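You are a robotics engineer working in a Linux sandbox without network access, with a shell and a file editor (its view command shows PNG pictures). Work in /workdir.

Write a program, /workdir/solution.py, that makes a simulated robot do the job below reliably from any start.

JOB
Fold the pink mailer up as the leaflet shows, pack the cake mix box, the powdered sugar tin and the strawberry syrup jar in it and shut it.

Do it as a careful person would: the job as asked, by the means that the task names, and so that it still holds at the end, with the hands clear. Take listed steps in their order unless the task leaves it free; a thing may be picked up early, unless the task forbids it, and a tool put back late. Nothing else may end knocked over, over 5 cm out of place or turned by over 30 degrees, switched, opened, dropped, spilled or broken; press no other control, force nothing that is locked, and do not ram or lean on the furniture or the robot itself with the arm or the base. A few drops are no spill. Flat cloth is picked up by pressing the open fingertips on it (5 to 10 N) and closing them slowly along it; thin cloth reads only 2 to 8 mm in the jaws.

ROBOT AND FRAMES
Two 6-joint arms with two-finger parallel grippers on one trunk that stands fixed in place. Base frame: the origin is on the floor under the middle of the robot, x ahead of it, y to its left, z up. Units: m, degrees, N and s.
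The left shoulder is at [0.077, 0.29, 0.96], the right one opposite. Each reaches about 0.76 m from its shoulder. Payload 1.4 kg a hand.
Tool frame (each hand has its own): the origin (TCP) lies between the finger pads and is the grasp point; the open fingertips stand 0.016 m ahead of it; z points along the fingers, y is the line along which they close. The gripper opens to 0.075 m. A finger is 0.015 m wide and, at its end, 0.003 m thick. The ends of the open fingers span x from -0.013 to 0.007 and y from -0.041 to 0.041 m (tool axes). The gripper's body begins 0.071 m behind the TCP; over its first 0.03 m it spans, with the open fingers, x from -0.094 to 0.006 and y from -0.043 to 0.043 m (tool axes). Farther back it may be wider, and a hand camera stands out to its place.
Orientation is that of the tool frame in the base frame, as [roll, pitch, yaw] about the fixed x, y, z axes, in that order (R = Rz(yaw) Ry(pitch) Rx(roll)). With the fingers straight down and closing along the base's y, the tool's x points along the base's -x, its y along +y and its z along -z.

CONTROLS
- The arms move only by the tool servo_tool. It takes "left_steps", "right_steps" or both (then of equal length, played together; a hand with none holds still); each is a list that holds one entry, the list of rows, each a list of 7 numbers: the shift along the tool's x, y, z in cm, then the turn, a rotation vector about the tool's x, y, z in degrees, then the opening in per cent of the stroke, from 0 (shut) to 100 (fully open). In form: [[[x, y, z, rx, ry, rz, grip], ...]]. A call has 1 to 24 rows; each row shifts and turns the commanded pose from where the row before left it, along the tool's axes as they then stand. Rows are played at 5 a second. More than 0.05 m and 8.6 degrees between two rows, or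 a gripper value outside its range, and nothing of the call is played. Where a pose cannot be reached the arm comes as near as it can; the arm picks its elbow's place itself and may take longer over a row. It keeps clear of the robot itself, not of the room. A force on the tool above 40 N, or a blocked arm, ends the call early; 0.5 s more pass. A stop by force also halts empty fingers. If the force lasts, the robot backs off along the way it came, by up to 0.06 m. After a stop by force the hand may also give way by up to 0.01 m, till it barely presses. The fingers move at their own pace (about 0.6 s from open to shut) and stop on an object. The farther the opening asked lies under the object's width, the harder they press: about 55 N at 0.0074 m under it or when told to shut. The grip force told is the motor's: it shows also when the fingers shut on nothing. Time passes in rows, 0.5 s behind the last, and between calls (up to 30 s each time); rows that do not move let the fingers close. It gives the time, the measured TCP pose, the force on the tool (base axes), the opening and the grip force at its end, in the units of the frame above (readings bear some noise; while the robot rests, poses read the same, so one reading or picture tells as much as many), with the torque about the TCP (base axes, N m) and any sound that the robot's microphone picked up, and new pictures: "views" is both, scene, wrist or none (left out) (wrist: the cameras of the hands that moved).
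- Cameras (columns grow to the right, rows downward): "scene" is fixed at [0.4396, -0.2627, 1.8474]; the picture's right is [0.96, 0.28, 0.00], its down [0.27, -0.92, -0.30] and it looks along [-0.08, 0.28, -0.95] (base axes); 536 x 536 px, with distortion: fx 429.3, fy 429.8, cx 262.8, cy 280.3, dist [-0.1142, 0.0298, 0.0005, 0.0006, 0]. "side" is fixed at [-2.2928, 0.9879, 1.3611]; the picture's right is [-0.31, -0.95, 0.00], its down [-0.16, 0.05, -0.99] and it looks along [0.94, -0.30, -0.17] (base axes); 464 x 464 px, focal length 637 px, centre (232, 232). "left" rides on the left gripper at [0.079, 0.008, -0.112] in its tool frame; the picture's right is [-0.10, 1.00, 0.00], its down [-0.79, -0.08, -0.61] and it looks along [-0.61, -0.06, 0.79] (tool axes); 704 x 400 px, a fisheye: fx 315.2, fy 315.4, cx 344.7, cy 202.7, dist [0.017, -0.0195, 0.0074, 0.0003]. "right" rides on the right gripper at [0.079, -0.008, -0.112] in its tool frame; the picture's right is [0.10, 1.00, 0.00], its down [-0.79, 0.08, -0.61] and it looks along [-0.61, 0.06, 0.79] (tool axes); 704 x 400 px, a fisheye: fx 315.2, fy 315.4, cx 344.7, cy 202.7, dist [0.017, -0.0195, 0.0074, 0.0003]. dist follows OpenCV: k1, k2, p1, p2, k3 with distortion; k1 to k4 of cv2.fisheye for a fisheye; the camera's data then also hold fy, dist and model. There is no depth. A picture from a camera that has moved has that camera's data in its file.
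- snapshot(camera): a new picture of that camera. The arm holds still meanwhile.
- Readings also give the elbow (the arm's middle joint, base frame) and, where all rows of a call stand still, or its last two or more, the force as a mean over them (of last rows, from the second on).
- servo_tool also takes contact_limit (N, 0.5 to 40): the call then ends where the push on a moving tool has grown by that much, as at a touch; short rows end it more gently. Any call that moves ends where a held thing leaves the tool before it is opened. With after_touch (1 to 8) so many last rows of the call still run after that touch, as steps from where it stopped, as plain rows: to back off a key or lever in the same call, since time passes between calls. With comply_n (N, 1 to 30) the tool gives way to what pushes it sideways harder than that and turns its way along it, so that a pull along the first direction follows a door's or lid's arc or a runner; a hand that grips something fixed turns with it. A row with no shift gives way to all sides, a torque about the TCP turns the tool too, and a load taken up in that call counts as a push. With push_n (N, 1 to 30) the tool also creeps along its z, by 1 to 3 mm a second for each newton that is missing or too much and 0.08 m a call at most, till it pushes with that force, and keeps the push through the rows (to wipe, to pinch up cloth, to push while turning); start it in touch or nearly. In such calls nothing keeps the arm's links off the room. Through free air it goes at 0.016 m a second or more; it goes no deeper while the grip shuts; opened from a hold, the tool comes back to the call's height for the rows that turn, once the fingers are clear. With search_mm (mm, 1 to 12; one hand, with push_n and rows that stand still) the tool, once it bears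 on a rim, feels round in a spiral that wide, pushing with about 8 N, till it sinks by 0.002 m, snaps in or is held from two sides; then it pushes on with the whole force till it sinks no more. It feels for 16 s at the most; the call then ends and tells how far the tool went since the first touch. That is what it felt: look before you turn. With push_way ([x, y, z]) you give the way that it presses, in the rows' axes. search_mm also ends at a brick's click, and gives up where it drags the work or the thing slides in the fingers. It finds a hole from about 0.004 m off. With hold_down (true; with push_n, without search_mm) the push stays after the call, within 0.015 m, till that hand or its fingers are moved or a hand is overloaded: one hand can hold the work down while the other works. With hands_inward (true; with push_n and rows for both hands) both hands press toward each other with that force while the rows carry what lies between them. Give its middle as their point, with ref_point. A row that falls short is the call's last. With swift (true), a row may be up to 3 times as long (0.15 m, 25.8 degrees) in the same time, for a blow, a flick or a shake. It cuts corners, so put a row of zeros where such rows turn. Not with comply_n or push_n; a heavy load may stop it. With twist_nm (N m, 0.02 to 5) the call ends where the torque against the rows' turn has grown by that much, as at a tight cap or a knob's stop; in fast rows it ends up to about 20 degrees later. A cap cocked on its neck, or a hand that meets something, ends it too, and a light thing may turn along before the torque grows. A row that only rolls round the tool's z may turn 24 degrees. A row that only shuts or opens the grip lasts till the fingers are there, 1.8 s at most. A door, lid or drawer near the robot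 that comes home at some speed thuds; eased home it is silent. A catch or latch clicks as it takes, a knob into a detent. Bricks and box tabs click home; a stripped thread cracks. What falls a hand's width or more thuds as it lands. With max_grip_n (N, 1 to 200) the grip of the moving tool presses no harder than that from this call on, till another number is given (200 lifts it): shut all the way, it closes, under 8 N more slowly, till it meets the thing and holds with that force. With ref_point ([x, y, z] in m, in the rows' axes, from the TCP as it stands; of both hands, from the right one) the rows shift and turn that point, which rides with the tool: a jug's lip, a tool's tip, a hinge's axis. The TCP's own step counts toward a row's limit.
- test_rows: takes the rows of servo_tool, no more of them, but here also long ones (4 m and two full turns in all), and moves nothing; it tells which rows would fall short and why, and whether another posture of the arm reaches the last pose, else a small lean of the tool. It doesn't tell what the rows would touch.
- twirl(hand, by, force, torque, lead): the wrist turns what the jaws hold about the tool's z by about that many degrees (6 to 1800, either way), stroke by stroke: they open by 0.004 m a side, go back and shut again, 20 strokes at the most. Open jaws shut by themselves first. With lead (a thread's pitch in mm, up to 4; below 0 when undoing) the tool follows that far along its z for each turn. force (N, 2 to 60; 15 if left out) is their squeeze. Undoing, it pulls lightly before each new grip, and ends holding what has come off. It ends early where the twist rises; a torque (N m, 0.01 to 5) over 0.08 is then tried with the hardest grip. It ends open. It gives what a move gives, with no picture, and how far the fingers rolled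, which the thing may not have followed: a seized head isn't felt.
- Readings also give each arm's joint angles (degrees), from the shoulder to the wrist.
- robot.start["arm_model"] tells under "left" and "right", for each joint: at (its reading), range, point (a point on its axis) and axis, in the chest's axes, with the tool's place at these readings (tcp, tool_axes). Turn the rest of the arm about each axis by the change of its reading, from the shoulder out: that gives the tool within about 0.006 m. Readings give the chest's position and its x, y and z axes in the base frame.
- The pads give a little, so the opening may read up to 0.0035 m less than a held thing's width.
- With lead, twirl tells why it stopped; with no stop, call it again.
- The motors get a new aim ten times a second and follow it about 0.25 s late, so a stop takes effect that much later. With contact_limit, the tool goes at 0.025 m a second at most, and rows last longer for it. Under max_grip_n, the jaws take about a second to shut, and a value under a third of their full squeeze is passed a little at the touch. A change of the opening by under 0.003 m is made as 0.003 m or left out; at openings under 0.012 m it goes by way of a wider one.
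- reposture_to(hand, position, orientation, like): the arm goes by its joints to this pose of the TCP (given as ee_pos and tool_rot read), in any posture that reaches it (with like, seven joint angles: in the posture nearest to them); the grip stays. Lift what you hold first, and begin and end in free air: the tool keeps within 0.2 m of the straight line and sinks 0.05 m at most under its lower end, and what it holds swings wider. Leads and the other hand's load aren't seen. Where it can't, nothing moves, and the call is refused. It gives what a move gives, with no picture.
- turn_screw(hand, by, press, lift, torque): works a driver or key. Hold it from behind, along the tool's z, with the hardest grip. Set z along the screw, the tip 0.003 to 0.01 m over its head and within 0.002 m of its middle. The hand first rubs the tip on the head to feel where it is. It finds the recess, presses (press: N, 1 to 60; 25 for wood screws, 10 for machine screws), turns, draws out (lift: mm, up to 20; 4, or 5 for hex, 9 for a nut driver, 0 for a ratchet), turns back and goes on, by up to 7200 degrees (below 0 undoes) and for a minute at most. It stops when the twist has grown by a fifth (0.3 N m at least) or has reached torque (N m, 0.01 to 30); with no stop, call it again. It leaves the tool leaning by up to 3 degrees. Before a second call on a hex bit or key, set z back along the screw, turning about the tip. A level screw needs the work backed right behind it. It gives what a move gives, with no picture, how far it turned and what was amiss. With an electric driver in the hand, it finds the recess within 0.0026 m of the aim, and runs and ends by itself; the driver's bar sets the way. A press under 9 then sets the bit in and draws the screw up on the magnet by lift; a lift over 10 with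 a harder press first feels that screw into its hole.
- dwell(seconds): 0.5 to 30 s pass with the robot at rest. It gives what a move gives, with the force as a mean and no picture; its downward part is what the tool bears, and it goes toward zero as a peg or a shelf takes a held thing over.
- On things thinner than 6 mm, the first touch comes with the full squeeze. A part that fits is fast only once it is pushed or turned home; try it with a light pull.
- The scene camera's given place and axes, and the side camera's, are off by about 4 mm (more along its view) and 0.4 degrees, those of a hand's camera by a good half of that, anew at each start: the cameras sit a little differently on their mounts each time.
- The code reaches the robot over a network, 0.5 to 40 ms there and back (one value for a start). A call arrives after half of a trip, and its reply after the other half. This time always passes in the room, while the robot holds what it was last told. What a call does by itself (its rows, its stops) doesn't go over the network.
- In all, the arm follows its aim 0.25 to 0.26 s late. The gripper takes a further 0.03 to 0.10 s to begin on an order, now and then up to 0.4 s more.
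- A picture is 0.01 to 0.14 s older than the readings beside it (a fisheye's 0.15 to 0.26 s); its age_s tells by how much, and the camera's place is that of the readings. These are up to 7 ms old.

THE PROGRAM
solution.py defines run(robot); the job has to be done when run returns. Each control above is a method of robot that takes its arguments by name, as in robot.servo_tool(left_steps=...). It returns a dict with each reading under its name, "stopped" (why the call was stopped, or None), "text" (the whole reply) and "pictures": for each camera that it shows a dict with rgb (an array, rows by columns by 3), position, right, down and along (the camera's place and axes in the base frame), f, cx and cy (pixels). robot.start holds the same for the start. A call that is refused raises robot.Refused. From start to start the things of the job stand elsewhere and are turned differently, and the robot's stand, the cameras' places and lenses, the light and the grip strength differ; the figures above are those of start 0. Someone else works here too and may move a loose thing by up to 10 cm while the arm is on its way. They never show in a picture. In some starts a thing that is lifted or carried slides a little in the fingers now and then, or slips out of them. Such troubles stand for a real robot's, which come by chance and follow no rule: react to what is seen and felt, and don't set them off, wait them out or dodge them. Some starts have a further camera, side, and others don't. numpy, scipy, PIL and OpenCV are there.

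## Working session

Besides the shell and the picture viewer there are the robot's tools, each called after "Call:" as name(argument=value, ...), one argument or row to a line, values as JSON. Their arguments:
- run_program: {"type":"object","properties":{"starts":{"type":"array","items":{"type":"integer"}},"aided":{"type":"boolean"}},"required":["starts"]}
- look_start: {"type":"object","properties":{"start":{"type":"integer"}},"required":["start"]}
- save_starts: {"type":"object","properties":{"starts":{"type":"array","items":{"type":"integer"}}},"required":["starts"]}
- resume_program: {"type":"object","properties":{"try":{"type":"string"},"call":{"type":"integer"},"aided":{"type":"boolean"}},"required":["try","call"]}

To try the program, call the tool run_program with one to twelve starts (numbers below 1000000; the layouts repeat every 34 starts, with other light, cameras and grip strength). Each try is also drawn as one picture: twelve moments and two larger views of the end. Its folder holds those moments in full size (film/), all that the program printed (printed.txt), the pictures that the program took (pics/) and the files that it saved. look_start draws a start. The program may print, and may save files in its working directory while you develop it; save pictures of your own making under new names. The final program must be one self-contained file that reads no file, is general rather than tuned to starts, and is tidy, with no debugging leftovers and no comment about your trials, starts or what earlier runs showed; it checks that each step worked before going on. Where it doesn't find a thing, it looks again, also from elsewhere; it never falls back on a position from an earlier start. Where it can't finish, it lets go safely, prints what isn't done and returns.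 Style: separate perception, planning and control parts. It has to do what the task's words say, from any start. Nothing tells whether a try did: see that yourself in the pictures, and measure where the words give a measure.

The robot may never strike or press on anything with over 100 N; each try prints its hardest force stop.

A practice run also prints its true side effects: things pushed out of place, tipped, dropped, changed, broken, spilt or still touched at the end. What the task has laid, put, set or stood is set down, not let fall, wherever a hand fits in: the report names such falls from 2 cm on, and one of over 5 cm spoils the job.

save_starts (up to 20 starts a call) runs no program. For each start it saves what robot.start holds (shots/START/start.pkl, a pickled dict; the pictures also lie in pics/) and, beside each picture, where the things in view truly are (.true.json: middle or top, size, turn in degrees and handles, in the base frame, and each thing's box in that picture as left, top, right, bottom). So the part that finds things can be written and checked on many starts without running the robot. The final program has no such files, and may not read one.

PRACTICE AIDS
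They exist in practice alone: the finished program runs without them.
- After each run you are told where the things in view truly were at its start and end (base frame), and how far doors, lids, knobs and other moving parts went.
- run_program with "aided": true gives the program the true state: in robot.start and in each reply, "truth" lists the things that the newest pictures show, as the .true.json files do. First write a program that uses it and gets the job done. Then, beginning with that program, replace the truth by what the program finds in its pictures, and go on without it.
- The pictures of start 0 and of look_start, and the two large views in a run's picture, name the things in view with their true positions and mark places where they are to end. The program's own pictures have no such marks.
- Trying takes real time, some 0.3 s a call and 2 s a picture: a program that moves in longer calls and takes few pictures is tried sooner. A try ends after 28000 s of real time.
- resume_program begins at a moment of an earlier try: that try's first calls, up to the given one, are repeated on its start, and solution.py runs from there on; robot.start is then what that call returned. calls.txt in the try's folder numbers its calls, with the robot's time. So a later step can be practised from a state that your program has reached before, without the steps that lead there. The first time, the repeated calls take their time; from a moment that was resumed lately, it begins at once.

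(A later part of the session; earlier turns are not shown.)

```bash
cd /workdir; cat src/f1_steps.py
```

```text
# ---------------------------------------------------------------------------------------------
# Planning: the moves of each step
# ---------------------------------------------------------------------------------------------

CREASE_MOMENT = {'front': 300, 'back ear': 90, 'inner': 170, 'wing': 100, 'lid': 270, 'flap': 250}     # N mm
LIFTED = 5          # from this angle on, a finger gets under a panel's edge
LEAST = {'inner': 9, 'front': 85, 'back ear': 81, 'front ear': 81, 'wing': 86}     # the angles at which panels must come to rest
WALL_LEAN = 34
HEEL = np.array([6., 0, -71])      # where the gripper's body meets a rim, in the tool frame
DRAG_PRESS, BOARD_PRESS = 9, 18     # N
PRESS_RADIUS = 66   # how far from its crease the front wall is pressed down
FLAP_GRIP = 43      # how far from its crease the flap is pushed


def kind(name):
    return name if isinstance(name, str) else name[0]


def viewing_ways(_, target, toward, pitch, roll, far):
    """A pose from which the camera has the target in the part of its picture that the fingers leave free."""
    R = rz(toward) @ ry(-pitch) @ rx(roll) @ DOWN
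    return [Way(frame(R, target - R @ (far * np.array([-sin(25), 0, cos(25)]) + CAMERA)), OPEN, room=35)]


def viewing_options(hand, target, swing=0, pitch=8, roll=0, far=340):
    """Poses round the wished one; `swing` turns the line of sight from the arm's own direction to the other side."""
    side = SIDES[HANDS.index(hand)]
    toward = np.degrees(np.arctan2(*(target - MOUNT[hand])[1::-1]))
    return [Option(0.008 * abs(a) + 0.012 * abs(b) + 0.003 * abs(c), hand, viewing_ways, target, toward - side * (swing + a), pitch + b, side * roll, far + c)
            for a, b, c in product((0, 20, -20, 40, -40), (0, 10, -10, 22, -22), (0, 50, -40, 100))]


def viewing_plan(planner, target, spread=30, **wish):
    """Both hands, or the one that is free, look at the target, each at a point `spread` to its own side."""
    left, right = (viewing_options(hand, target + (0, side * spread, 0), **wish) for hand, side in zip(HANDS, SIDES))
    plan = Plan(0) if planner.keeper else planner.supposing(floor=0).best_pair(left, right)
    return plan if plan.options else planner.best(left + right)


def pinch_lift_ways(mailer, name, along, camera, lean, top):
    """Open jaws across a flat panel: hover, set down, and roll about the inner tip to `top` degrees."""
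    E, length = mailer.crease(name), PANELS[name].length
    inner = -1 if camera == 0 else 1
    width = min(OPEN, length + 5)
    pivot = E @ shift(along, width - length - (3.5 if name == 'front' else 7), CARD)
    down = way(pivot, (0, 0, 6 * abs(sin(lean))), camera, (lean, -2), width, inner, touch=(name,))
    rolled = [replace(down, pose=pivot @ frame(rx(-a)) @ inverse(pivot) @ down.pose, angles={name: a}) for a in (0, top / 2, top)]
    return [down.moved(E, z=45), down] + [w.pressing(E, (0, 0, -n)) for w, n in zip(rolled, (20, 20, 14))]


def pinch_lift_plan(planner, name):
    places, tops = {'inner': (0, 20, -20), 'front': (30, -30, 60, -60), 'back ear': (0,)}[kind(name)], (50, 40, 32)
    return planner.best([Option(0.004 * abs(lean) + 0.65 * (abs(lean) > 15) + 0.015 * (tops[0] - top) + 0.02 * k, hand, pinch_lift_ways, name, along, camera, lean, top)
                         for hand, camera, lean, top, (k, along) in product(HANDS, (0, 180), (0, 8, -8, 15, -15, 24, -24), tops, enumerate(places))])


def scoop_ways(mailer, name, along, camera, lean, last):
    """The inner face of one finger comes down outside a lifted panel's edge and folds it to `last` degrees."""
    E, length, first = mailer.crease(name), PANELS[name].length, mailer.angle(name)
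    outer = 1 if camera == 0 else -1
    force = CREASE_MOMENT[kind(name)] / length
    ways = []
    for a in np.linspace(first, last, 9):
        radius = length - np.interp(a, [10, 60, 90], [1, 10, 15])
        behind = a - np.interp(a, [10, 25, 60, 90], [5, 10, 4, 1.5])
        w = way(E, (along, -radius * cos(behind), CARD / 2 + radius * sin(behind)), camera,
                (lean, -np.interp(a, [10, 60, 120, 160], [15, 15, 5, 0])), np.interp(a, [10, 60, 90], [45, 35, 24]),
                outer, angles={name: a}, touch=(name,))
        inward, onward = np.interp(a, [10, 50, 80], [1.2, .8, 0]) * force, (a > first) * np.interp(a, [130, 150], [0.9, 2 if name == 'front' else 1]) * force
        ways.append(w.pressing(E, (0, inward * cos(a) + onward * sin(a), onward * cos(a) - inward * sin(a))))
    return [ways[0].moved(E, y=-13, z=50), ways[0].moved(E, y=-13)] + ways


def press_way(F, place, camera, lean, touch):
    """Shut fingertips on the plane of frame F."""
    return way(F, (*place, 4 * sin(np.hypot(*lean))), camera, lean, touch=touch)


def hold_ways(mailer, place, camera, lean, press, states):
    """Shut fingertips that press on the card while the creases pass through `states`."""
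    down = press_way(mailer.pose @ shift(z=CARD), place, camera, lean, ('base', ('outer', 1), ('outer', -1)))
    return [down.moved(mailer.pose, z=45), down.pressing(mailer.pose, (0, 0, -press))] + [replace(down, angles=s) for s in states]


def hold_options(F, hand, places, make, *args, tilts=(22, 40), step=0.05):
    """Options for pressing at one of the places in frame F; each place costs `step` more than the one before."""
    toward = np.degrees(np.arctan2(*apply(inverse(F), MOUNT[hand])[1::-1]))
    leans = [(0, 0)] + list(product(tilts, (0, 35, -35, 70, -70, 105, -105)))
    return [Option(0.004 * tilt + step * k, hand, make, place, toward + camera, (tilt * cos(toward + side), tilt * sin(toward + side)), *args)
            for (k, place), (tilt, side), camera in product(enumerate(places), leans, (0, 50, -50, 95, -95))
            if tilt < 30 or abs(wrap(side - camera)) <= 125]


def scoop_plan(planner, name):
    if name == 'front':
        places, last, holds, press = (55, -55, 30, -30), 142, [(x, 22) for x in (0, 35, -35, 65, -65)], 22
    else:
        places, last, holds, press = (0,), 163, [(name[1] * x, y) for x, y in [(-30, 80), (0, 40), (-60, 40), (60, 0), (0, 0)]], 12
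    states = [{name: a} for a in (planner.mailer.angle(name), 90, 120, last)]
    workers = [Option(0.004 * abs(lean) + 0.02 * k, hand, scoop_ways, name, along, camera, lean, last)
               for hand, camera, lean, (k, along) in product(HANDS, (0, 180), (0, 15, -15, 30, -30), enumerate(places))]
    return planner.best_pair(workers, [o for hand in HANDS for o in hold_options(planner.mailer.pose, hand, holds, hold_ways, press, states)])


def overfold_ways(mailer, along, camera, lean):
    """Shut fingertips that help to press the front wall down, past the angle at which its ears meet the sides."""
    E = mailer.crease('front')
    over, down = (way(E, (along, -PRESS_RADIUS * cos(a), CARD + PRESS_RADIUS * sin(a)), camera, (lean, 0), angles={'front': a},
                      touch=('front',), room=6) for a in (138, 158))
    return [over.moved(E, z=45), over, down.pressing(E, (0, 0, -30))]


def overfold_plan(planner, side):
    return planner.best([Option(0.004 * lean + 0.002 * (60 - along), hand, overfold_ways, side * along, camera, side * lean)
                         for hand, along, camera, lean in product(HANDS, (60, 40, 75), (0, 180, -90, 90, -135, -45), (0, 15, 25))])


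def touching(w, mailer, name, force=0.0):
    """The waypoint, shifted till its fingers just touch a panel's outer face, and pushing on it."""
    F = mailer.bent(w.angles).frames()[name]
    outline = np.array(PANELS[name].outline, np.float32)
    points = apply(inverse(F) @ w.pose, hand_points(w.width)[:2 * len(FINGER)])
    near = points[np.abs(points[:, 2]) < 45]
    beyond = np.array([-cv2.pointPolygonTest(outline, (float(x), float(y)), True) for x, y, _ in near])
    depth = (near[:, 2] - 1.2 * np.maximum(beyond, 0) ** 1.5).max()
    return w.moved(F, z=-depth).pressing(F, (0, 0, force))


def clamp_ways(mailer, angle, along, camera, lean, states, height, width):
    """Jaws that come down astride the standing front wall and hold it at `angle`."""
    W = mailer.crease('front') @ about(rx(90 - angle), (0, 0, CARD / 2))
    down = way(W, (along, 0, height), camera, (lean, 0), width, touch=('front',))
    return [down.moved(W, z=60), down] + [replace(down, width=CARD, angles={'front': angle, **s}) for s in states]


def clamp_options(angle, places, states, height=45, width=50):
    return [Option(0.004 * abs(lean) + 0.04 * k, hand, clamp_ways, angle, along, camera, lean, states, height, width)
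            for hand, camera, lean, (k, along) in product(HANDS, (0, 180), (0, 15, -15, 30, -30, 42, -42), enumerate(places))]


def front_ear_ways(mailer, side, wall, camera, swing, lean, last):
    """Shut fingers that sweep a front ear round, from behind its outer face."""
    name, M = ('front ear', side), mailer.pose
    ways = []
    for a in np.linspace(mailer.angle(name) - 8, last, 9):
        angles = {'front': wall, name: a}
        point = apply(inverse(M) @ mailer.bent(angles).frames()[name], (side * 151, -110, 0))
        w = way(M, point, 90 + side * (camera + swing * (a / last - 0.5)), (side * lean[0], lean[1]), angles=angles, touch=(name,))
        ways.append(touching(w, mailer, name, 2.0 * (a > mailer.angle(name))))
    return [ways[0].moved(M, y=-14, z=55), ways[0].moved(M, y=-14)] + ways + [ways[5].moved(M, z=55)]


def front_ear_plan(planner, side, wall=86, last=162):
    workers = [Option(0.004 * np.hypot(*lean) + 0.001 * abs(camera - 90), hand, front_ear_ways, side, wall, camera, swing, lean, last)
               for hand, camera, swing, lean in product(HANDS, (90, 120, 150, 180, 210), (0, 60), [(0, 0), (15, 0), (28, 0), (15, -15), (15, 15)])]
    return planner.best_pair(workers, clamp_options(wall, [-side * x for x in (45, 25, 65)], [{('front ear', side): a} for a in (0, last)]))


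def back_ear_ways(mailer, side, lean, tilt, last):
    """Shut fingers that bend a standing back ear inward, from behind its outer face."""
    name, M, ways = ('back ear', side), mailer.pose, []
    for a in np.linspace(mailer.angle(name) - 8, last, 6):
        point = apply(inverse(M) @ mailer.bent({name: a}).frames()[name], (side * 148, 110, 0))
        w = way(M, point, -90, (side * lean, -tilt), angles={name: a}, touch=(name,))
        ways.append(touching(w, mailer, name, 2.0 * (a > mailer.angle(name))))
    return [ways[0].moved(M, x=side * 12, y=-30, z=50), ways[0].moved(M, x=side * 12)] + ways


def back_ear_plan(planner, side, last):
    return planner.best([Option(0.004 * lean + 0.01 * (34 - tilt), HANDS[side > 0], back_ear_ways, side, lean, tilt, last)
                         for lean, tilt in product((0, 12, 24), (34, 26))])


def crank_ways(mailer, side, spot, lean, stroke, back, splay, ahead, stop=92):
    """Jaws that take a standing back ear at `spot`. They first turn with it, so that the back wall rises
    by `stroke` while the mailer slides `ahead`, and then press it down to its stop while it pivots between
    them and the hand leans `back`. The ear is splayed, to keep the fingers off the front ear."""
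    name, M, first = ('back ear', side), mailer.pose, mailer.angle('back')
    ear = mailer.bent({name: 90}).frames()[name]
    point = apply(inverse(M) @ ear, (side * spot[0], spot[1], CARD / 2))
    start = way(M, point, -90, (0, lean), CARD, angles={name: 90, 'back': first}, touch=(name,))
    pad = np.array([-4, 0, 8])

    def turned(wall, part, slip=0.0):
        angles, carry = {name: 90 - part * splay, 'back': wall}, shift(*part * ahead * M[:3, 1])
        pose = carry @ mailer.bent(angles).frames()[name] @ inverse(ear) @ start.pose @ about(ry(slip), pad)
        return replace(start, pose=pose, angles=angles, carry=carry)

    rise = []
    for t in np.linspace(0, 1, 5):
        w = turned(first + t * stroke, t)
        rise.append(w.pressing(M, np.array([0, min(ahead / 8, 3), -6]) * (t > 0), apply(inverse(w.pose) @ w.carry @ M, (side * 90, 5, 0))))
    rest = stop - first - stroke
    press = [turned(stop - rest + t * rest, 1, t * rest + t * t * back).pressing(M, (0, -2, -11), pad) for t in np.linspace(0, 1, 5)]
    out = 22 * cos(min(mailer.angle(name), 90))
    opened = replace(start, width=40 + 2 * out).moved(M, x=side * out)
    return [opened.moved(M, y=-25, z=45), opened] + rise + press


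def crank_side(mailer):
    """The side of the ear by which the back wall is raised: that toward which the mailer lies or points."""
    return -1 if mailer.pose[1, 3] + 3 * wrap(heading(mailer.pose) + 90) > 0 else 1


def crank_plan(planner, ahead):
    side = crank_side(planner.mailer)
    return planner.best([Option(0.03 * max(60 - lean - end, 0) + 0.005 * (back + splay - 18), HANDS[side > 0], crank_ways,
                                side, (149, 101), lean, lean + end, back, splay, ahead)
                         for lean, end, back, splay in product(range(-6, 25, 3), (48, 45, 42), (0, 4, 8), (18, 23))])


def roll_ways(mailer, side, along, camera, lean, tilt, radius=26):
    """Shut fingers lift a side by its edge. Then the jaws part, and the inner finger rolls it over the
    ears and closes it against the outer one. It pushes close to the rim, so that the rim takes its share of
    the bend; to slide there, it lets the side spring back a little."""
    outer, rim, inner = ('outer', side), ('rim', side), ('inner', side)
    E, first, start = mailer.crease(outer), mailer.angle(outer), mailer.angle(inner) + mailer.angle(rim)
    touch = (outer, rim, inner)
    finger = -1 if camera == 0 else 1

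    def state(wall, top):
        share = max(np.interp(top - min(start, 20), [0, 24, 100, 170], [0, 12, 80, 85]), mailer.angle(rim))
        return {outer: max(wall, first), rim: share, inner: top - share}

    def spot(angles, r):
        return apply(inverse(E) @ mailer.bent(angles).frames()[inner], (side * (188 + r), side * along, 0))

    def lifting(wall, top, overlap, width):
        angles = state(wall, top)
        edge, slope = spot(angles, 71), max(angles[outer] + top, 90 - tilt)
        overlap = min(overlap, (edge[2] - 6) / sin(slope))
        point = edge + overlap * np.array([0, cos(slope), -sin(slope)]) - (4 - width / 10) * np.array([0, sin(slope), cos(slope)])
        w = way(E, point, camera, (lean, -tilt), width, finger, angles=angles, touch=touch)
        return w.pressing(E, np.array([0, 1.4, 1.3 * cos(wall + 20)]) * (wall > 0))

    def pushing(wall, top, r, back, width, force):
        angles = state(wall, top)
        w = way(E, spot(angles, r), camera, (lean, -back), width, finger, angles=angles, touch=touch)
        return touching(w, mailer, inner).pressing(E, (0, *force))

    if first + start < 100:
        lift = [lifting(wall, start + more, overlap, width)
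                for wall, more, overlap, width in [(0, 0, 20, 0), (5, 14, 20, 0), (15, 27, 24, 0), (35, 27, 28, 10), (55, 26, 30, 30)]]
        lift += [pushing(wall, start + more, *rest) for wall, more, *rest in [
            (72, 21, 41, 26, 40, (1.3, 0.2)), (48, 10, 38, 33, 30, (0.3, -0.3)), (46, 10, radius - 3, 35, 30, (0.2, -1)), (70, 15, radius - 3, 27, 44, (1.4, -0.4)),
< truncated lines 246-318 >
... @ frame(rz(spin))) + [put.moved(target, y=-20, z=100), put.moved(target, y=-3, z=45), put]


def pack_plan(planner, good):
    leans, spins, skews = PLACES[good.name][1], range(0, 360, 20 if good.round else 180), (0, 15, -15) if good.round else (0,)
    across = {hand: max(-side * good.pose[1, 3], 0) / 1000 for hand, side in zip(HANDS, SIDES)}
    return planner.best([Option(0.004 * abs(skew) + 0.02 * abs(lean - leans[0]) + across[hand], hand, pack_ways, good, lean, spin, skew)
                         for hand, lean, spin, skew in product(HANDS, leans, spins, skews)])


def free_spots(planner, good, hand, far):
    """Poses on the table or the board, about `far` from the arm's foot, where a good may stand for a while."""
    board = planner.block('board')
    spots = np.array(list(product(range(280, 700, 20), range(-560, 560, 20), [TABLE])), float)
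    radial = np.degrees(np.arctan2(*(spots - MOUNT[hand]).T[1::-1]))
    rim = np.vstack([good.outline, (good.outline + np.roll(good.outline, 1, 0)) / 2])
    poses, worth = [], []
    for spin in (0,) if good.round else (0, 30, -30, 60, -60):
        turns = np.array([rz(a - 90 + spin) for a in radial])
        feet = spots[:, None] + (turns[:, :, :2] @ rim.T).transpose(0, 2, 1)
        on_board = -outside(apply(inverse(board.pose), spots), board.edges) - 35
        room = np.minimum(outside(apply(inverse(board.pose), feet), board.edges).min(1) - 12, -outside(spots, planner.table) - 25)
        room = np.minimum(np.maximum(room, on_board), outside(apply(inverse(planner.mailer.pose), feet), EDGES[0]).min(1) - 50)
        for b in planner.blocks:
            if b is not good and b is not board:
                room = np.minimum(room, outside(apply(inverse(b.pose), feet), b.edges).min(1) - 15)
        for k in np.flatnonzero(room > 0):
            poses.append(frame(turns[k], spots[k] + (0, 0, board.size[2] * (on_board[k] > 0))))
            worth.append(min(room[k], 25) - 0.15 * abs(np.linalg.norm(spots[k, :2] - MOUNT[hand][:2]) - far) - 0.2 * abs(spin))
    chosen = []
    for k in np.argsort(worth)[::-1]:
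        if len(chosen) < 10 and all(max(np.divide(apart(poses[k], c), (45, 20))) > 1 for c in chosen):
            chosen.append(poses[k])
    return chosen


def fetch_ways(_, good, grasp, spin, target=None):
    """Take a good and, if there is a target, set it down there."""
    ways = take_ways(grasp, good.pose @ frame(rz(spin)))
    if target is not None:
        over, put = take_ways(replace(grasp, width=min(OPEN, good.size[0] + 14)), target)
        ways += [over, put.moved(target, z=25), put]
    return ways


def take_plan(planner, good, hand):
    """Takes a good in whatever grasp reaches it."""
    slants = [(0, 0)] if good.round else list(product((0, 8, -8, 15, -15), (0, 10, -10, 18, -18)))
    grasps = [(0.003 * lean + 0.025 * np.hypot(*slant), grasp_of(good, lean, *slant)) for lean, slant in product((0, 15, 30, 42, 50, 55), slants)]
    spins = range(0, 360, 10 if good.round else 180)
    return planner.best([Option(cost, hand, fetch_ways, good, grasp, spin) for (cost, grasp), spin in product(grasps, spins)])


def take_value(planner, moved, good):
    """How well a good could be taken if things stood elsewhere; `moved` gives their motions by name."""
    supposed = planner.supposing(floor=0, blocks=[b.at(moved.get(b.name, np.eye(4)) @ b.pose) for b in planner.blocks])
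    return max(take_plan(supposed, supposed.block(good.name), hand).value for hand in HANDS)


def fetch_plan(planner, good):
    """Takes a far good and sets it down where it can be taken anew."""
    for plan in sorted((take_plan(planner, good, hand) for hand in HANDS), key=lambda p: -p.value):
        for take in plan.options:
            lean = np.degrees(np.arccos(-take.args[1].pose[2, 2]))
            for spot in free_spots(planner, good, take.hand, np.interp(lean, [30, 55], [440, 560])):
                puts = planner.best([Option(take.cost, take.hand, fetch_ways, *take.args, spot @ frame(rz(spin)))
                                     for spin in range(0, 360, 20 if good.round else 180)], floor=min(plan.value, 0.6 - take.cost) - 0.01)
                if puts.options and pack_plan(planner.supposing(floor=0.4), good.at(spot)).options:
                    return puts
    return Plan(planner.floor)


def nudge_ways(_, place, camera, lean, good):
    """Shut fingertips push one end of the cake box aside, so that it turns."""
    start = way(good.pose, (*place, 13), camera, lean, touch=('board',), room=5, shy=SHY)
    end = replace(start.moved(good.pose, x=-np.sign(place[0]) * 48, y=-np.sign(place[1]) * 6), touch=('board', good.name))
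    return [start.moved(good.pose, z=50), start, end.pressing(good.pose, (-np.sign(place[0]), 0, 0))]


def nudge_plan(planner, good):
    """Turns a cake box that lies across the arms' way toward one of them."""
    plans, now = [Plan(planner.floor)], take_value(planner, {}, good)
    others = [b for b in planner.blocks if b.name in PLACES and b is not good]
    for face, end in product(SIDES, SIDES):
        motion = good.pose @ about(rz(face * end * 27), (0, -end * 25, 0)) @ inverse(good.pose)
        foot = apply(motion @ good.pose, np.c_[np.vstack([good.outline, good.outline * (1, 0)]), np.zeros(8)])
        gain = take_value(planner, {good.name: motion}, good) - now
        if gain > 0.15 and all(outside(apply(inverse(b.pose), foot), b.edges).min() > 0 for b in others):
            plan = planner.supposing(floor=0.3).best([o for hand in HANDS for o in hold_options(
                good.pose, hand, [(face * 43, end * 42)], nudge_ways, good, tilts=(22, 40, 50))])
            plans += [Plan(min(plan.value, now + gain), plan.options)] * bool(plan.options)
    return max(plans, key=lambda p: p.value)


def shove_ways(_, place, camera, lean, board, by):
    """Shut fingertips press on the board and take it along."""
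    down = replace(press_way(board.pose @ shift(z=board.size[2]), place, camera, lean, ('board',)), shy=SHY)
    along = [replace(down.moved(np.eye(4), *by * t), touch=('board', 'palm', *PLACES)) for t in (0.5, 1)]
    return [down.moved(board.pose, z=45), down] + along + [along[-1].moved(board.pose, z=45)]


def shove_plan(planner, by):
    """Shifts the board by a vector. The nearer the fingers are to the line along which its middle goes, the less it turns."""
    board = planner.block('board')
    x, y, _ = unit(by) @ board.pose[:3, :3]
    places = sorted(product((-110, -80, -45, 0, 45, 80, 110), (-62, 0, 62)), key=lambda p: abs(p[0] * y - p[1] * x) - 0.2 * (p[0] * x + p[1] * y))
    places = [p for p in places if outside(apply(board.pose, (*p, 0)) + by, planner.table) < 15]
    return planner.best([o for hand in HANDS for o in hold_options(board.pose, hand, places, shove_ways, board, by, tilts=(22, 40, 52), step=0.025)])


def wing_ways(mailer, side, swing, start, end, last=174, radius=47):
    """Shut fingertips sweep a wing forward and round onto the lid. They push low down, so that the lid gives little."""
    name, M, first = ('wing', side), mailer.pose, mailer.angle(('wing', side))
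    ways = []
    for a in np.r_[first - 6, np.linspace(first + 15, last, 9)]:
        angles = {name: a, 'lid': mailer.angle('lid') + 7 * cos(a) * (a > first)}
        point = apply(inverse(M) @ mailer.bent(angles).frames()[name], (side * (97 + radius), 200, 0))
        lean = side * np.interp(a, [0, 70, 170], [start[0], 30, end[0]]), -np.interp(a, [15, 140], [start[1], end[1]])
        w = way(M, point, -90 - side * swing * np.clip(a / 140, 0, 1), lean, angles=angles, touch=(name, 'lid'))
        ways.append(touching(w, mailer, name, CREASE_MOMENT['wing'] / radius * (a > first)))
    return [ways[0].moved(M, x=side * 45, y=12, z=25), ways[0].moved(M, y=12)] + ways + [ways[6].moved(M, x=side * 30, y=-25, z=30)]


def wing_plan(planner, side):
    workers = [Option(0.002 * abs(swing) + 0.005 * start[1], HANDS[side > 0], wing_ways, side, swing, start, end)
               for swing, start, end in product((0, 30, -30), ((25, 0), (35, 0), (35, 10), (42, 20)), ((25, 50), (10, 50)))]
    states = [{('wing', side): a} for a in (0, 90, 160)]
    return planner.best_pair(workers, clamp_options(planner.mailer.angle('front'), [-side * x for x in (30, 55, 75)], states, 52, 24))


def twist_ways(mailer, along, skew, last):
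    """Jaws that take the flap by its edge and turn it forward, while the lid stays where it is."""
    def holding(lid, flap, width=CARD):
        angles = {'lid': lid, 'flap': flap}
        F = mailer.bent(angles).frames()['flap'] @ frame(rx(-90), (along, 336, CARD / 2))
        return way(F, (0, 0, -22), 90 - 90 * np.sign(skew), (skew, 0), width, angles=angles, touch=('flap',), room=8)

    start, free = holding(mailer.angle('lid'), mailer.angle('flap'), 44), holding(5, last, 30)
    turned = [holding(3, a).pressing(mailer.pose, (0, 1, -4)) for a in np.linspace(mailer.angle('flap') + 12, last, 6)]
    return [start.moved(start.pose, z=-40), start] + turned + [free, free.moved(free.pose, z=-55)]


def over_lid(mailer, along, skew, lid, flap, lean, slack):
    """Jaws across the crease between lid and flap: one tip on the flap, the other `slack` off the lid."""
    angles = {'lid': lid, 'flap': flap}
    frames, F = mailer.bent(angles).frames(), mailer.pose @ frame(rx(lean))
    point = apply(frames['flap'], (along, 269.5 + FLAP_GRIP, 0))
    width = apply(inverse(frames['lid']), point)[2] / -(frames['lid'][:3, 2] @ F[:3, 1]) + slack
    camera = 90 - 90 * np.sign(skew)
    return way(F, apply(inverse(F), point), camera, (skew, 0), width, int(cos(camera)), angles=angles, touch=('lid', 'flap'), room=5)


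def lid_ways(mailer, first, along, skew, final, tuck=128):
    """The jaws bend the flap under the lid, swing the lid down by it and lead the flap in behind the front
    wall. Then the lower fingertip comes off, and the upper one takes the lid home."""
    M = mailer.pose
    fold = [over_lid(mailer, along, skew, 3, first, 0, 27).moved(M, z=14)]
    for lid, flap, slack, force in [(5, first + 3, 27, (0.3, -5)), (8, 96, 26, (0.7, -5.5)), (7, 114, 26, (1, -5.5)),
                                    (5, tuck + 4, 22, (1, -4.5)), (6, tuck + 3, 0, (0.5, -3))]:
        fold.append(over_lid(mailer, along, skew, lid, max(flap, first + 3), 0, slack).pressing(M, (0, *force)))
    spot = apply(inverse(mailer.bent(fold[-1].angles).frames()['lid']) @ fold[-1].pose, fold[-1].at * (1, -1, 1))

    def on_lid(lid, flap, gap, press):
        angles = {'lid': lid, 'flap': flap}
        frames = mailer.bent(angles).frames()
        upper = apply(inverse(M) @ frames['lid'], spot)
        lower = apply(inverse(M) @ frames['flap'], (along, 269.5 + np.interp(gap, [0, 25], [FLAP_GRIP, 12]), -gap))
        _, y, z = upper - lower
        F = M @ frame(rx(np.degrees(np.arctan2(z, y))), upper)
        w = way(F, (0, 0, 0), 90 - 90 * np.sign(skew), (np.interp(lid, [10, 60], [skew, final]), 0), np.hypot(y, z), -np.sign(skew),
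                angles=angles, touch=('lid', 'flap'), room=4)
        return w.pressing(M, (0, 0, -press), w.at * (1, gap > 0, 1))

    swing = [on_lid(*state) for state in [(18, tuck + 2, 0, 2.2), (33, tuck + 1, 0, 2.4), (47, tuck, 0, 2.6), (59, tuck - 3, 0, 3), (68, 115, 0, 3)]]
    home = [on_lid(*state) for state in [(70, 105, 4, 3), (73, 101, 14, 3), (81, 96, 24, 3.5), (90, 90, 25, 4)]]
    return [fold[0].moved(fold[0].pose, z=-35)] + fold + swing + home + [home[-1].moved(M, z=70)]


def lid_plan(planner):
    """One hand turns the flap level, unless it rests so, and the other one takes it over from there."""
    mailer, plans = planner.mailer, [Plan(planner.floor)]
    level = mailer.angle('flap') > 62
    for (hand, side), last in product(zip(HANDS, (-1, 1)), [min(mailer.angle('flap'), 120)] if level else (80, 70)):
        shut = planner.best([Option(0.004 * (skew + final) + 0.002 * along, hand, lid_ways, last, side * along, side * skew, side * final)
                             for along, skew, final in product((15, 30), (26, 33, 40), (8, 16, 26))])
        if level:
            plans.append(shut)
        elif shut.options:
            beside = planner.rate(hand, shut.ways(mailer)[hand][:3])[1]
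            twists = [Option(0.003 * skew + 0.002 * abs(along - 50), OTHER[hand], twist_ways, -side * along, -side * skew, last)
                      for along, skew in product((50, 65, 35), (32, 42, 50))]
            twist = planner.best([o for o in twists if arms_gap(planner.rate(o.hand, o.ways(mailer)[-3:])[1], beside) > 0.5])
            if twist.options:
                plans.append(Plan(min(shut.value, twist.value) - 0.02 * (80 - last), twist.options + shut.options))
    return max(plans, key=lambda p: p.value)


def drag_ways(mailer, place, camera, lean, target):
    """Shut fingertips press on the base and go along with it to the target pose."""
    over, down = hold_ways(mailer, place, camera, lean, DRAG_PRESS, [])
    motions = [blend(mailer.pose, target, t) @ inverse(mailer.pose) for t in np.linspace(0, 1, 4)]
    ways = [replace(down, pose=m @ down.pose, carry=m) for m in motions]
    return [over] + ways + [ways[-1].moved(target, z=45)]


def drag_plan(planner, target):
    places = [(140, 0), (130, -30), (140, 35), (90, -40), (75, 30), (80, 110), (70, 200)]
    left, right = (hold_options(planner.mailer.pose, hand, [(side * x, y) for x, y in places], drag_ways, target) for hand, side in zip(HANDS, (-1, 1)))
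    first = []
    for _ in range(4):
        first += planner.best([o for o in right if o not in first]).options
    return planner.best_pair(first, left)


def side_ways(mailer, side):
    down = astride(mailer, side, 30, 30)
    return [down.moved(down.pose, z=-75), down]


def carry_ways(mailer, target, make, *args):
    """Jaws that take a wall in the way that `make` gives, and go along with it to the target pose."""
    over, down = make(mailer, *args)
    motions = [blend(mailer.pose, target, t) @ inverse(mailer.pose) for t in np.linspace(0, 1, 4)]
    return [over, down] + [replace(down, pose=m @ down.pose, carry=m) for m in motions] + [replace(over, pose=motions[-1] @ over.pose, carry=motions[-1])]


def carry_plan(planner, target):
    """Slides the mailer by a rolled side that no wing stands over, or else by the front wall if that stands."""
    mailer = planner.mailer
    rolled = [side for side in SIDES if mailer.angle(('outer', side)) > 70]
    grasps = [Option(0, HANDS[side > 0], side_ways, side) for side in rolled if mailer.angle(('wing', side)) < 15]
    if len(rolled) != 1 and mailer.angle('front') > 60:
        size = (52, 24) if rolled else (45, 40)
        grasps += [Option(o.cost + 0.1 * len(rolled), o.hand, o.make, *o.args) for o in clamp_options(mailer.angle('front'), (0, 35, -35, 65, -65), [], *size)]
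    return planner.best([Option(o.cost, o.hand, carry_ways, target, o.make, *o.args) for o in grasps])
```

```bash
cd /workdir; cat src/g_stands.py; cat src/c_mailer.py
```

```text
# ---------------------------------------------------------------------------------------------
# Planning: where the mailer has to stand
# ---------------------------------------------------------------------------------------------

# For each stage: the value at which its plans have ample room, and the places (x, y, heading) round which the
# arms have the reach for it. Near CENTRE they have it for all stages. Each place has its mirror image.
CENTRE = (380, 95, -88)
FLAT = list(product((325, 345, 365, 385, 405, 425), range(0, 241, 30), range(-100, -45, 10)))
STAGES = {
    'inner': (0.5, FLAT),
    'front': (0.4, [(x, y, a) for x, y, a in FLAT if x >= np.interp(a, [-80, -70, -60], [380, 360, 325])]),
    'back ear': (0.4, list(product((325, 345, 365, 380), range(0, 181, 30), range(-100, -55, 10)))),
    'front ear': (0.4, FLAT),
    'crank': (0.2, [(x + 2.3 * (a + 90), y, a) for x, y, a in product((335, 350, 365), range(45, 251, 25), range(-90, -55, 5))]),
    'box': (0.4, list(product((380, 400, 420), range(5, 131, 30), (-90,))))}


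def with_mirrored(places):
    places = np.array(places, float)
    return np.vstack([places, places * (1, -1, -1) - (0, 0, 180)])


def stage_plans(planner, stage):
    """The plans for what is left to do of a stage. Those for the erected box count for less after the first, as it is easily moved."""
    mailer = planner.mailer

    def given(angles, later=False):
        return planner.supposing(mailer=mailer.bent(angles), keeper=None, floor=max(planner.floor, 0.2) if later else planner.floor)

    if stage == 'crank':
        ahead = crank_advance(planner)
        yield crank_plan(planner, ahead)
        yield roll_plan(planner.supposing(mailer=Mailer(mailer.pose @ shift(y=ahead - 25), {**mailer.angles, 'back': 86})), -crank_side(mailer))
    elif stage == 'box':
        angles = {(name, side): 90 for name in ('outer', 'rim', 'inner') for side in SIDES}
        sides = [side for side in SIDES if mailer.angle(('outer', side)) < 70]
        wings = [side for side in SIDES if mailer.angle(('wing', side)) < LEAST['wing']]
        for side in sides:
            yield roll_plan(given({}), side)
        for side in wings:
            yield wing_plan(given(angles, sides or side != wings[0]), side)
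            angles['wing', side] = 90
        yield lid_plan(given(angles, sides or wings))
    else:
        for name in [n for n in NAMES if kind(n) == stage and mailer.angle(n) < LEAST[stage]]:
            if stage == 'front ear':
                yield front_ear_plan(planner, name[1])
                continue
            if mailer.angle(name) < LIFTED:
                yield pinch_lift_plan(planner, name)
            if stage != 'inner':
                yield scoop_plan(given({name: max(mailer.angle(name), 15)}), name)


def stage_value(planner, stage, beat):
    """How well a stage can be done where the mailer stands; `beat` if no better than that."""
    value = STAGES[stage][0]
    for plan in stage_plans(planner.supposing(floor=beat), stage):
        value = min(value, plan.value)
        if value <= beat:
            break
    return value


def margins(planner, places, blocks=None):
    """How far the mailer would keep off the other things at each of the places."""
    frames = np.array(list(Mailer(np.eye(4), planner.mailer.angles).frames().values()))
    rim, poses = rim_points(frames)[::2], poses_of(places, TABLE)
    blocks = [b for b in planner.blocks if b.packed is None] if blocks is None else blocks
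    return np.min([np.full(len(poses), 99)] + [outside(carried(inverse(b.pose) @ poses, rim), b.edges).min(1) for b in blocks], axis=0)


def crank_advance(planner):
    """How far the mailer is to slide away from the trunk while its back wall is raised, to give the next hand room."""
    mailer = planner.mailer
    x, _, a = with_mirrored([place_of(mailer.pose)])[int(crank_side(mailer) > 0)]
    raised = planner.supposing(mailer=mailer.bent({'back': 90}))
    steps = np.linspace(np.clip(np.interp(wrap(a + 90), [0, 15, 30], [406, 412, 445]) - x, 15, 60), 10, 6)
    return steps[np.argmax(np.minimum(margins(raised, [place_of(mailer.pose @ shift(y=far - 8)) for far in steps]), 3))]


def riders(planner):
    """The board and the goods that stand on it."""
    board = planner.block('board')
    return [b for b in planner.blocks if b.name != 'leaflet' and outside(apply(inverse(board.pose), b.pose[:3, 3]), board.edges) < 0]


def choose_stand(planner, stage, shunned=()):
    """The pose for a stage, or None if the mailer may stay where it is. The board may be in its way, at a cost.
    At the `shunned` places the arms have met their limits."""
    here, (ample, places) = place_of(planner.mailer.pose), STAGES[stage]
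    places, weights, board = with_mirrored([CENTRE] + places), np.array([1, 1, 3]), riders(planner)
    pressed = np.array(list(product((-1, 1), (-1, 1), [0]))) * ((200, 30, 0) if stage == 'inner' else (110, 70, 0))
    drawback = np.maximum(outside(carried(poses_of(np.vstack([places, here]), TABLE), pressed), planner.table).max(1), 0) / (250 if stage == 'box' else 100)
    for place in shunned:
        drawback += 0.3 * np.exp(-(((np.vstack([places, here]) - place) * weights / 35) ** 2).sum(1))
    fixed = margins(planner, places, [b for b in planner.blocks if b not in board and b.packed is None])
    costs = (np.interp(fixed, [-100, 5, 30], [3, 0.15, 0]) + np.interp(margins(planner, places, board), [-100, -50, 4, 10, 35], [2, 0.6, 0.35, 0.15, 0]) +
             cdist(places * weights, with_mirrored([CENTRE]) * weights).min(1) / 1200 +
             np.linalg.norm((places - here) * weights, axis=1) / 2000 + drawback[:-1] + 0.1)
    chosen, value = None, stage_value(planner, stage, planner.floor) - drawback[-1] - (stage == 'crank') * 0.05
    value = -np.inf if value <= planner.floor else value
    for k in np.argsort(costs)[:25]:
        if ample - costs[k] > value:
            pose = poses_of([places[k]], TABLE)[0]
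            supposed = planner.supposing(mailer=replace(planner.mailer, pose=pose))
            found = stage_value(supposed, stage, max(value + costs[k], planner.floor))
            if found > max(value + costs[k], planner.floor):
                chosen, value = pose, found - costs[k]
    return chosen


def board_shifts(planner):
    """Vectors by which the board can be shifted without leaving the table or meeting other things, the shortest first."""
    board, moving = planner.block('board'), riders(planner)
    rim = apply(board.pose, board.ring(0)[0])
    for far, toward in product((30, 45, 60, 80, 105), range(0, 360, 20)):
        by = far * np.array([cos(toward), sin(toward), 0])
        room = [outside(apply(inverse(b.pose), rim + by), b.edges).min() for b in planner.blocks if b not in moving]
        room.append(margins(planner, [place_of(planner.mailer.pose)], [board.at(shift(*by) @ board.pose)])[0])
        if min(room) > 10 and outside(board.pose[:3, 3] + by, planner.table) < -25:
            yield by


def clearing_shift(planner, target):
    """How to shift the board out of the way of the mailer's target pose; None if it need not be, or cannot."""
    board, place = planner.block('board'), [place_of(target)]
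    if margins(planner, place, [board])[0] < 7:
        return next((by for by in board_shifts(planner) if margins(planner, place, [board.at(shift(*by) @ board.pose)])[0] > 20 and
                     shove_plan(planner.supposing(floor=0.2), by).options), None)
    return None


def nearing_shift(planner, good, value):
    """How to shift the board so that taking a good on it is worth more than `value`; None if there is no such way."""
    def distance(by):
        return min(np.linalg.norm(good.pose[:3, 3] + by - MOUNT[hand]) for hand in HANDS)

    chosen = None
    shifts = sorted(board_shifts(planner), key=distance) if good in riders(planner) else []
    for far in (45, 60, 80, 105):
        for by in [by for by in shifts if abs(np.linalg.norm(by) - far) < 1][:2]:
            found = take_value(planner, {b.name: shift(*by) for b in riders(planner)}, good) - far / 1000
            if found > value and shove_plan(planner.supposing(floor=0), by).options:
                chosen, value = by, found
    return chosen


def packing_move(planner, good):
    """What to do next to get a good into the box: 'carry' or 'turn' it by a plan, or 'shift' the board by a vector."""
    direct = pack_plan(planner, good)
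    if direct.value > 0.3:
        return 'carry', direct
    fetch = fetch_plan(planner, good)
    if fetch.value > 0.45:
        return 'carry', fetch
    turn_plan = Plan(0) if good.round else nudge_plan(planner, good)
    if turn_plan.options:
        return 'turn', turn_plan
    plan = max(direct, fetch, key=lambda p: p.value)
    by = nearing_shift(planner, good, max(plan.value, 0) + 0.1)
    return ('carry', plan) if by is None else ('shift', by)


def next_stop(planner, target):
    """Where to slide the mailer next on its way to the target pose, keeping off the other things."""
    start, end = place_of(planner.mailer.pose), place_of(target)
    detours = np.random.default_rng(0).normal(0, 1, (120, 3)) * np.outer(np.linspace(0, 1, 120), (70, 70, 18))
    wanted = min(*margins(planner, [start, end]), 12)

    def cost(detour):
        via = (start + end) / 2 + detour
        tight = wanted - margins(planner, np.vstack([np.linspace(start, via, 6), np.linspace(via, end, 6)])).min()
        return max(tight - 2, 0) + 0.05 * np.linalg.norm(detour * (1, 1, 3))

    detour = min(detours, key=cost)
    leg = (start + end) / 2 + detour - start if detour.any() else end - start
    return poses_of([start + leg / np.ceil(max(np.linalg.norm(leg[:2]) / 170, abs(leg[2]) / 36, 1e-3))], TABLE)[0]
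# ---------------------------------------------------------------------------------------------
# Model of the mailer
# Its frame lies on the table under the middle of the base: x to the right, y toward the lid.
# A side is 1 (right) or -1 (left). A crease's angle is 0 when flat and 90 in the finished box.
# ---------------------------------------------------------------------------------------------

CARD = 3
SIDES = (1, -1)


@dataclass
class Panel:
    parent: object
    crease: tuple       # a point on the crease, in the flat blank
    outward: float      # heading from the crease to the free edge
    length: float
    outline: list


def _panels():
    def both(half):
        return half + [(-x, y) for x, y in half[::-1]]

    panels = {
        'base': Panel(None, (0, 0), 0, 0, both([(108.2, -66.5), (108.2, 66.5)])),
        'front': Panel('base', (0, -66.5), -90, 73, both([(1, -128.5), (7, -131), (11, -139.2), (105, -139.2), (105, -66.5)])),
        'back': Panel('base', (0, 66.5), 90, 73, both([(105, 66.5), (105, 139.4)])),
        'lid': Panel('back', (0, 139.4), 90, 130, both([(97, 139.4), (97, 269.5)])),
        'flap': Panel('lid', (0, 269.5), 90, 66.5, both([(92, 269.5), (92, 320), (88, 330), (78, 336)]))}
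    for s in SIDES:
        for name, parent, crease, length, outline in [
                ('front ear', 'front', (105, -100), 62,
                 [(105, -137.5), (141, -135.5), (167, -121), (167, -74), (164, -70), (105, -70)]),
                ('back ear', 'back', (105, 100), 62,
                 [(105, 70), (164, 70), (167, 74), (167, 121), (141, 135.5), (105, 137.5)]),
                ('outer', 'base', (108.2, 0), 73, [(108.2, -66.8), (181.3, -66.8), (181.3, 66.8), (108.2, 66.8)]),
                ('rim', ('outer', s), (181.3, 0), 6.7, [(181.3, -66.8), (188, -63), (188, 63), (181.3, 66.8)]),
                ('inner', ('rim', s), (188, 0), 71,
                 [(188, -63), (259, -60), (259, -46), (262, -44), (262, -24), (259, -22),
                  (259, 22), (262, 24), (262, 44), (259, 46), (259, 60), (188, 63)]),
                ('wing', 'lid', (97, 218), 64,
                 [(97, 141), (117, 149), (133, 159.5), (146, 174), (161, 197), (161, 240), (97, 262)])]:
            panels[name, s] = Panel(parent, (s * crease[0], crease[1]), 90 - 90 * s, length,
                                    [(s * x, y) for x, y in outline[::s]])
    return panels


PANELS = _panels()
NAMES = list(PANELS)
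LID_PANELS = [NAMES.index(name) for name in ('lid', 'flap', ('wing', 1), ('wing', -1))]


def edge_lines(outline, count=12):
    """Lines (a, b, c) round an outline's hull; a x + b y + c is how far a point lies outside of each."""
    lines = ConvexHull(outline).equations
    return np.resize(lines, (count, 3))


def outside(points, edges):
    """How far points lie outside of an outline that is given by its lines."""
    return (points[..., :2] @ edges[:, :2].T + edges[:, 2]).max(-1)


EDGES = np.array([edge_lines(p.outline) for p in PANELS.values()])


@dataclass
class Mailer:
    pose: np.ndarray
    angles: dict = field(default_factory=dict)

    def angle(self, name):
        return self.angles.get(name, 0.0)

    def bent(self, angles):
        return Mailer(self.pose, {**self.angles, **angles})

    def frames(self):
        """For each panel, the motion from its place in the flat blank to its place in the room."""
        frames = {}
        for name, p in PANELS.items():
            frames[name] = frames.get(p.parent, self.pose)
            if self.angle(name):
                axis = np.array([sin(p.outward), -cos(p.outward), 0])
                frames[name] = frames[name] @ about(turn(axis * self.angle(name)), (*p.crease, CARD / 2))
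        return frames

    def holds(self, block):
        """Whether a thing stands on the base."""
        return outside(apply(inverse(self.pose), block.corners()), EDGES[0]).max() < 4

    def crease(self, name):
        """A frame under a crease, fixed to the parent panel: x along it, the flat panel toward -y."""
        p = PANELS[name]
        return self.frames()[p.parent] @ frame(rz(p.outward + 90), (*p.crease, 0))


class Block:
    """An upright box or cylinder; its frame lies in the middle of its foot."""

    def __init__(self, name, pose, size, round_=False):
        self.name, self.pose, self.size, self.round = name, pose, np.array(size, float), round_
        turns = np.arange(0, 360, 30)
        self.outline = self.size[:2] / 2 * (np.c_[cos(turns), sin(turns)] if round_ else [(1, 1), (-1, 1), (-1, -1), (1, -1)])
        self.edges = edge_lines(self.outline)
        self.packed = None      # its pose in the mailer's frame, once it is in there

    def at(self, pose):
        return Block(self.name, pose, self.size, self.round)

    def corners(self):
        return apply(self.pose, [(x, y, z) for z in (0, self.size[2]) for x, y in self.outline])

    def ring(self, height):
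        """Points round the outline at a height, and their outward normals."""
        if self.round:
            turns = np.arange(0, 360, 12)
            normals = np.c_[cos(turns), sin(turns), 0 * turns]
            return normals * (self.size / 2 - LID_STEP * (height > LID_FOOT)) + (0, 0, height), normals
        points = np.vstack([np.linspace(a, b, int(np.sqrt(np.linalg.norm(b - a))) + 2)[1:-1]
                            for a, b in zip(self.outline, np.roll(self.outline, -1, 0))])
        normals = np.trunc(points / self.size[:2] * 2.001)
        return np.c_[points, np.full(len(points), height)], np.c_[normals, np.zeros(len(points))]


BOARD = Block('board', shift(560, -200, TABLE), (260, 160, 12))
GOODS = [Block('cake', np.eye(4), (54, 105, 28)), Block('tin', np.eye(4), (55, 55, 28), True), Block('jar', np.eye(4), (45, 45, 43), True)]
LEAFLET = Block('leaflet', frame(rz(-70), (750, 350, TABLE)), (424, 170, 265))
SHEET = frame(rx(60), (0, -85, 0))      # the leaflet's face, in its frame
LID_FOOT, LID_STEP = 33, 1.8    # the height at which the jar's lid begins, and by how much its radius is less
```

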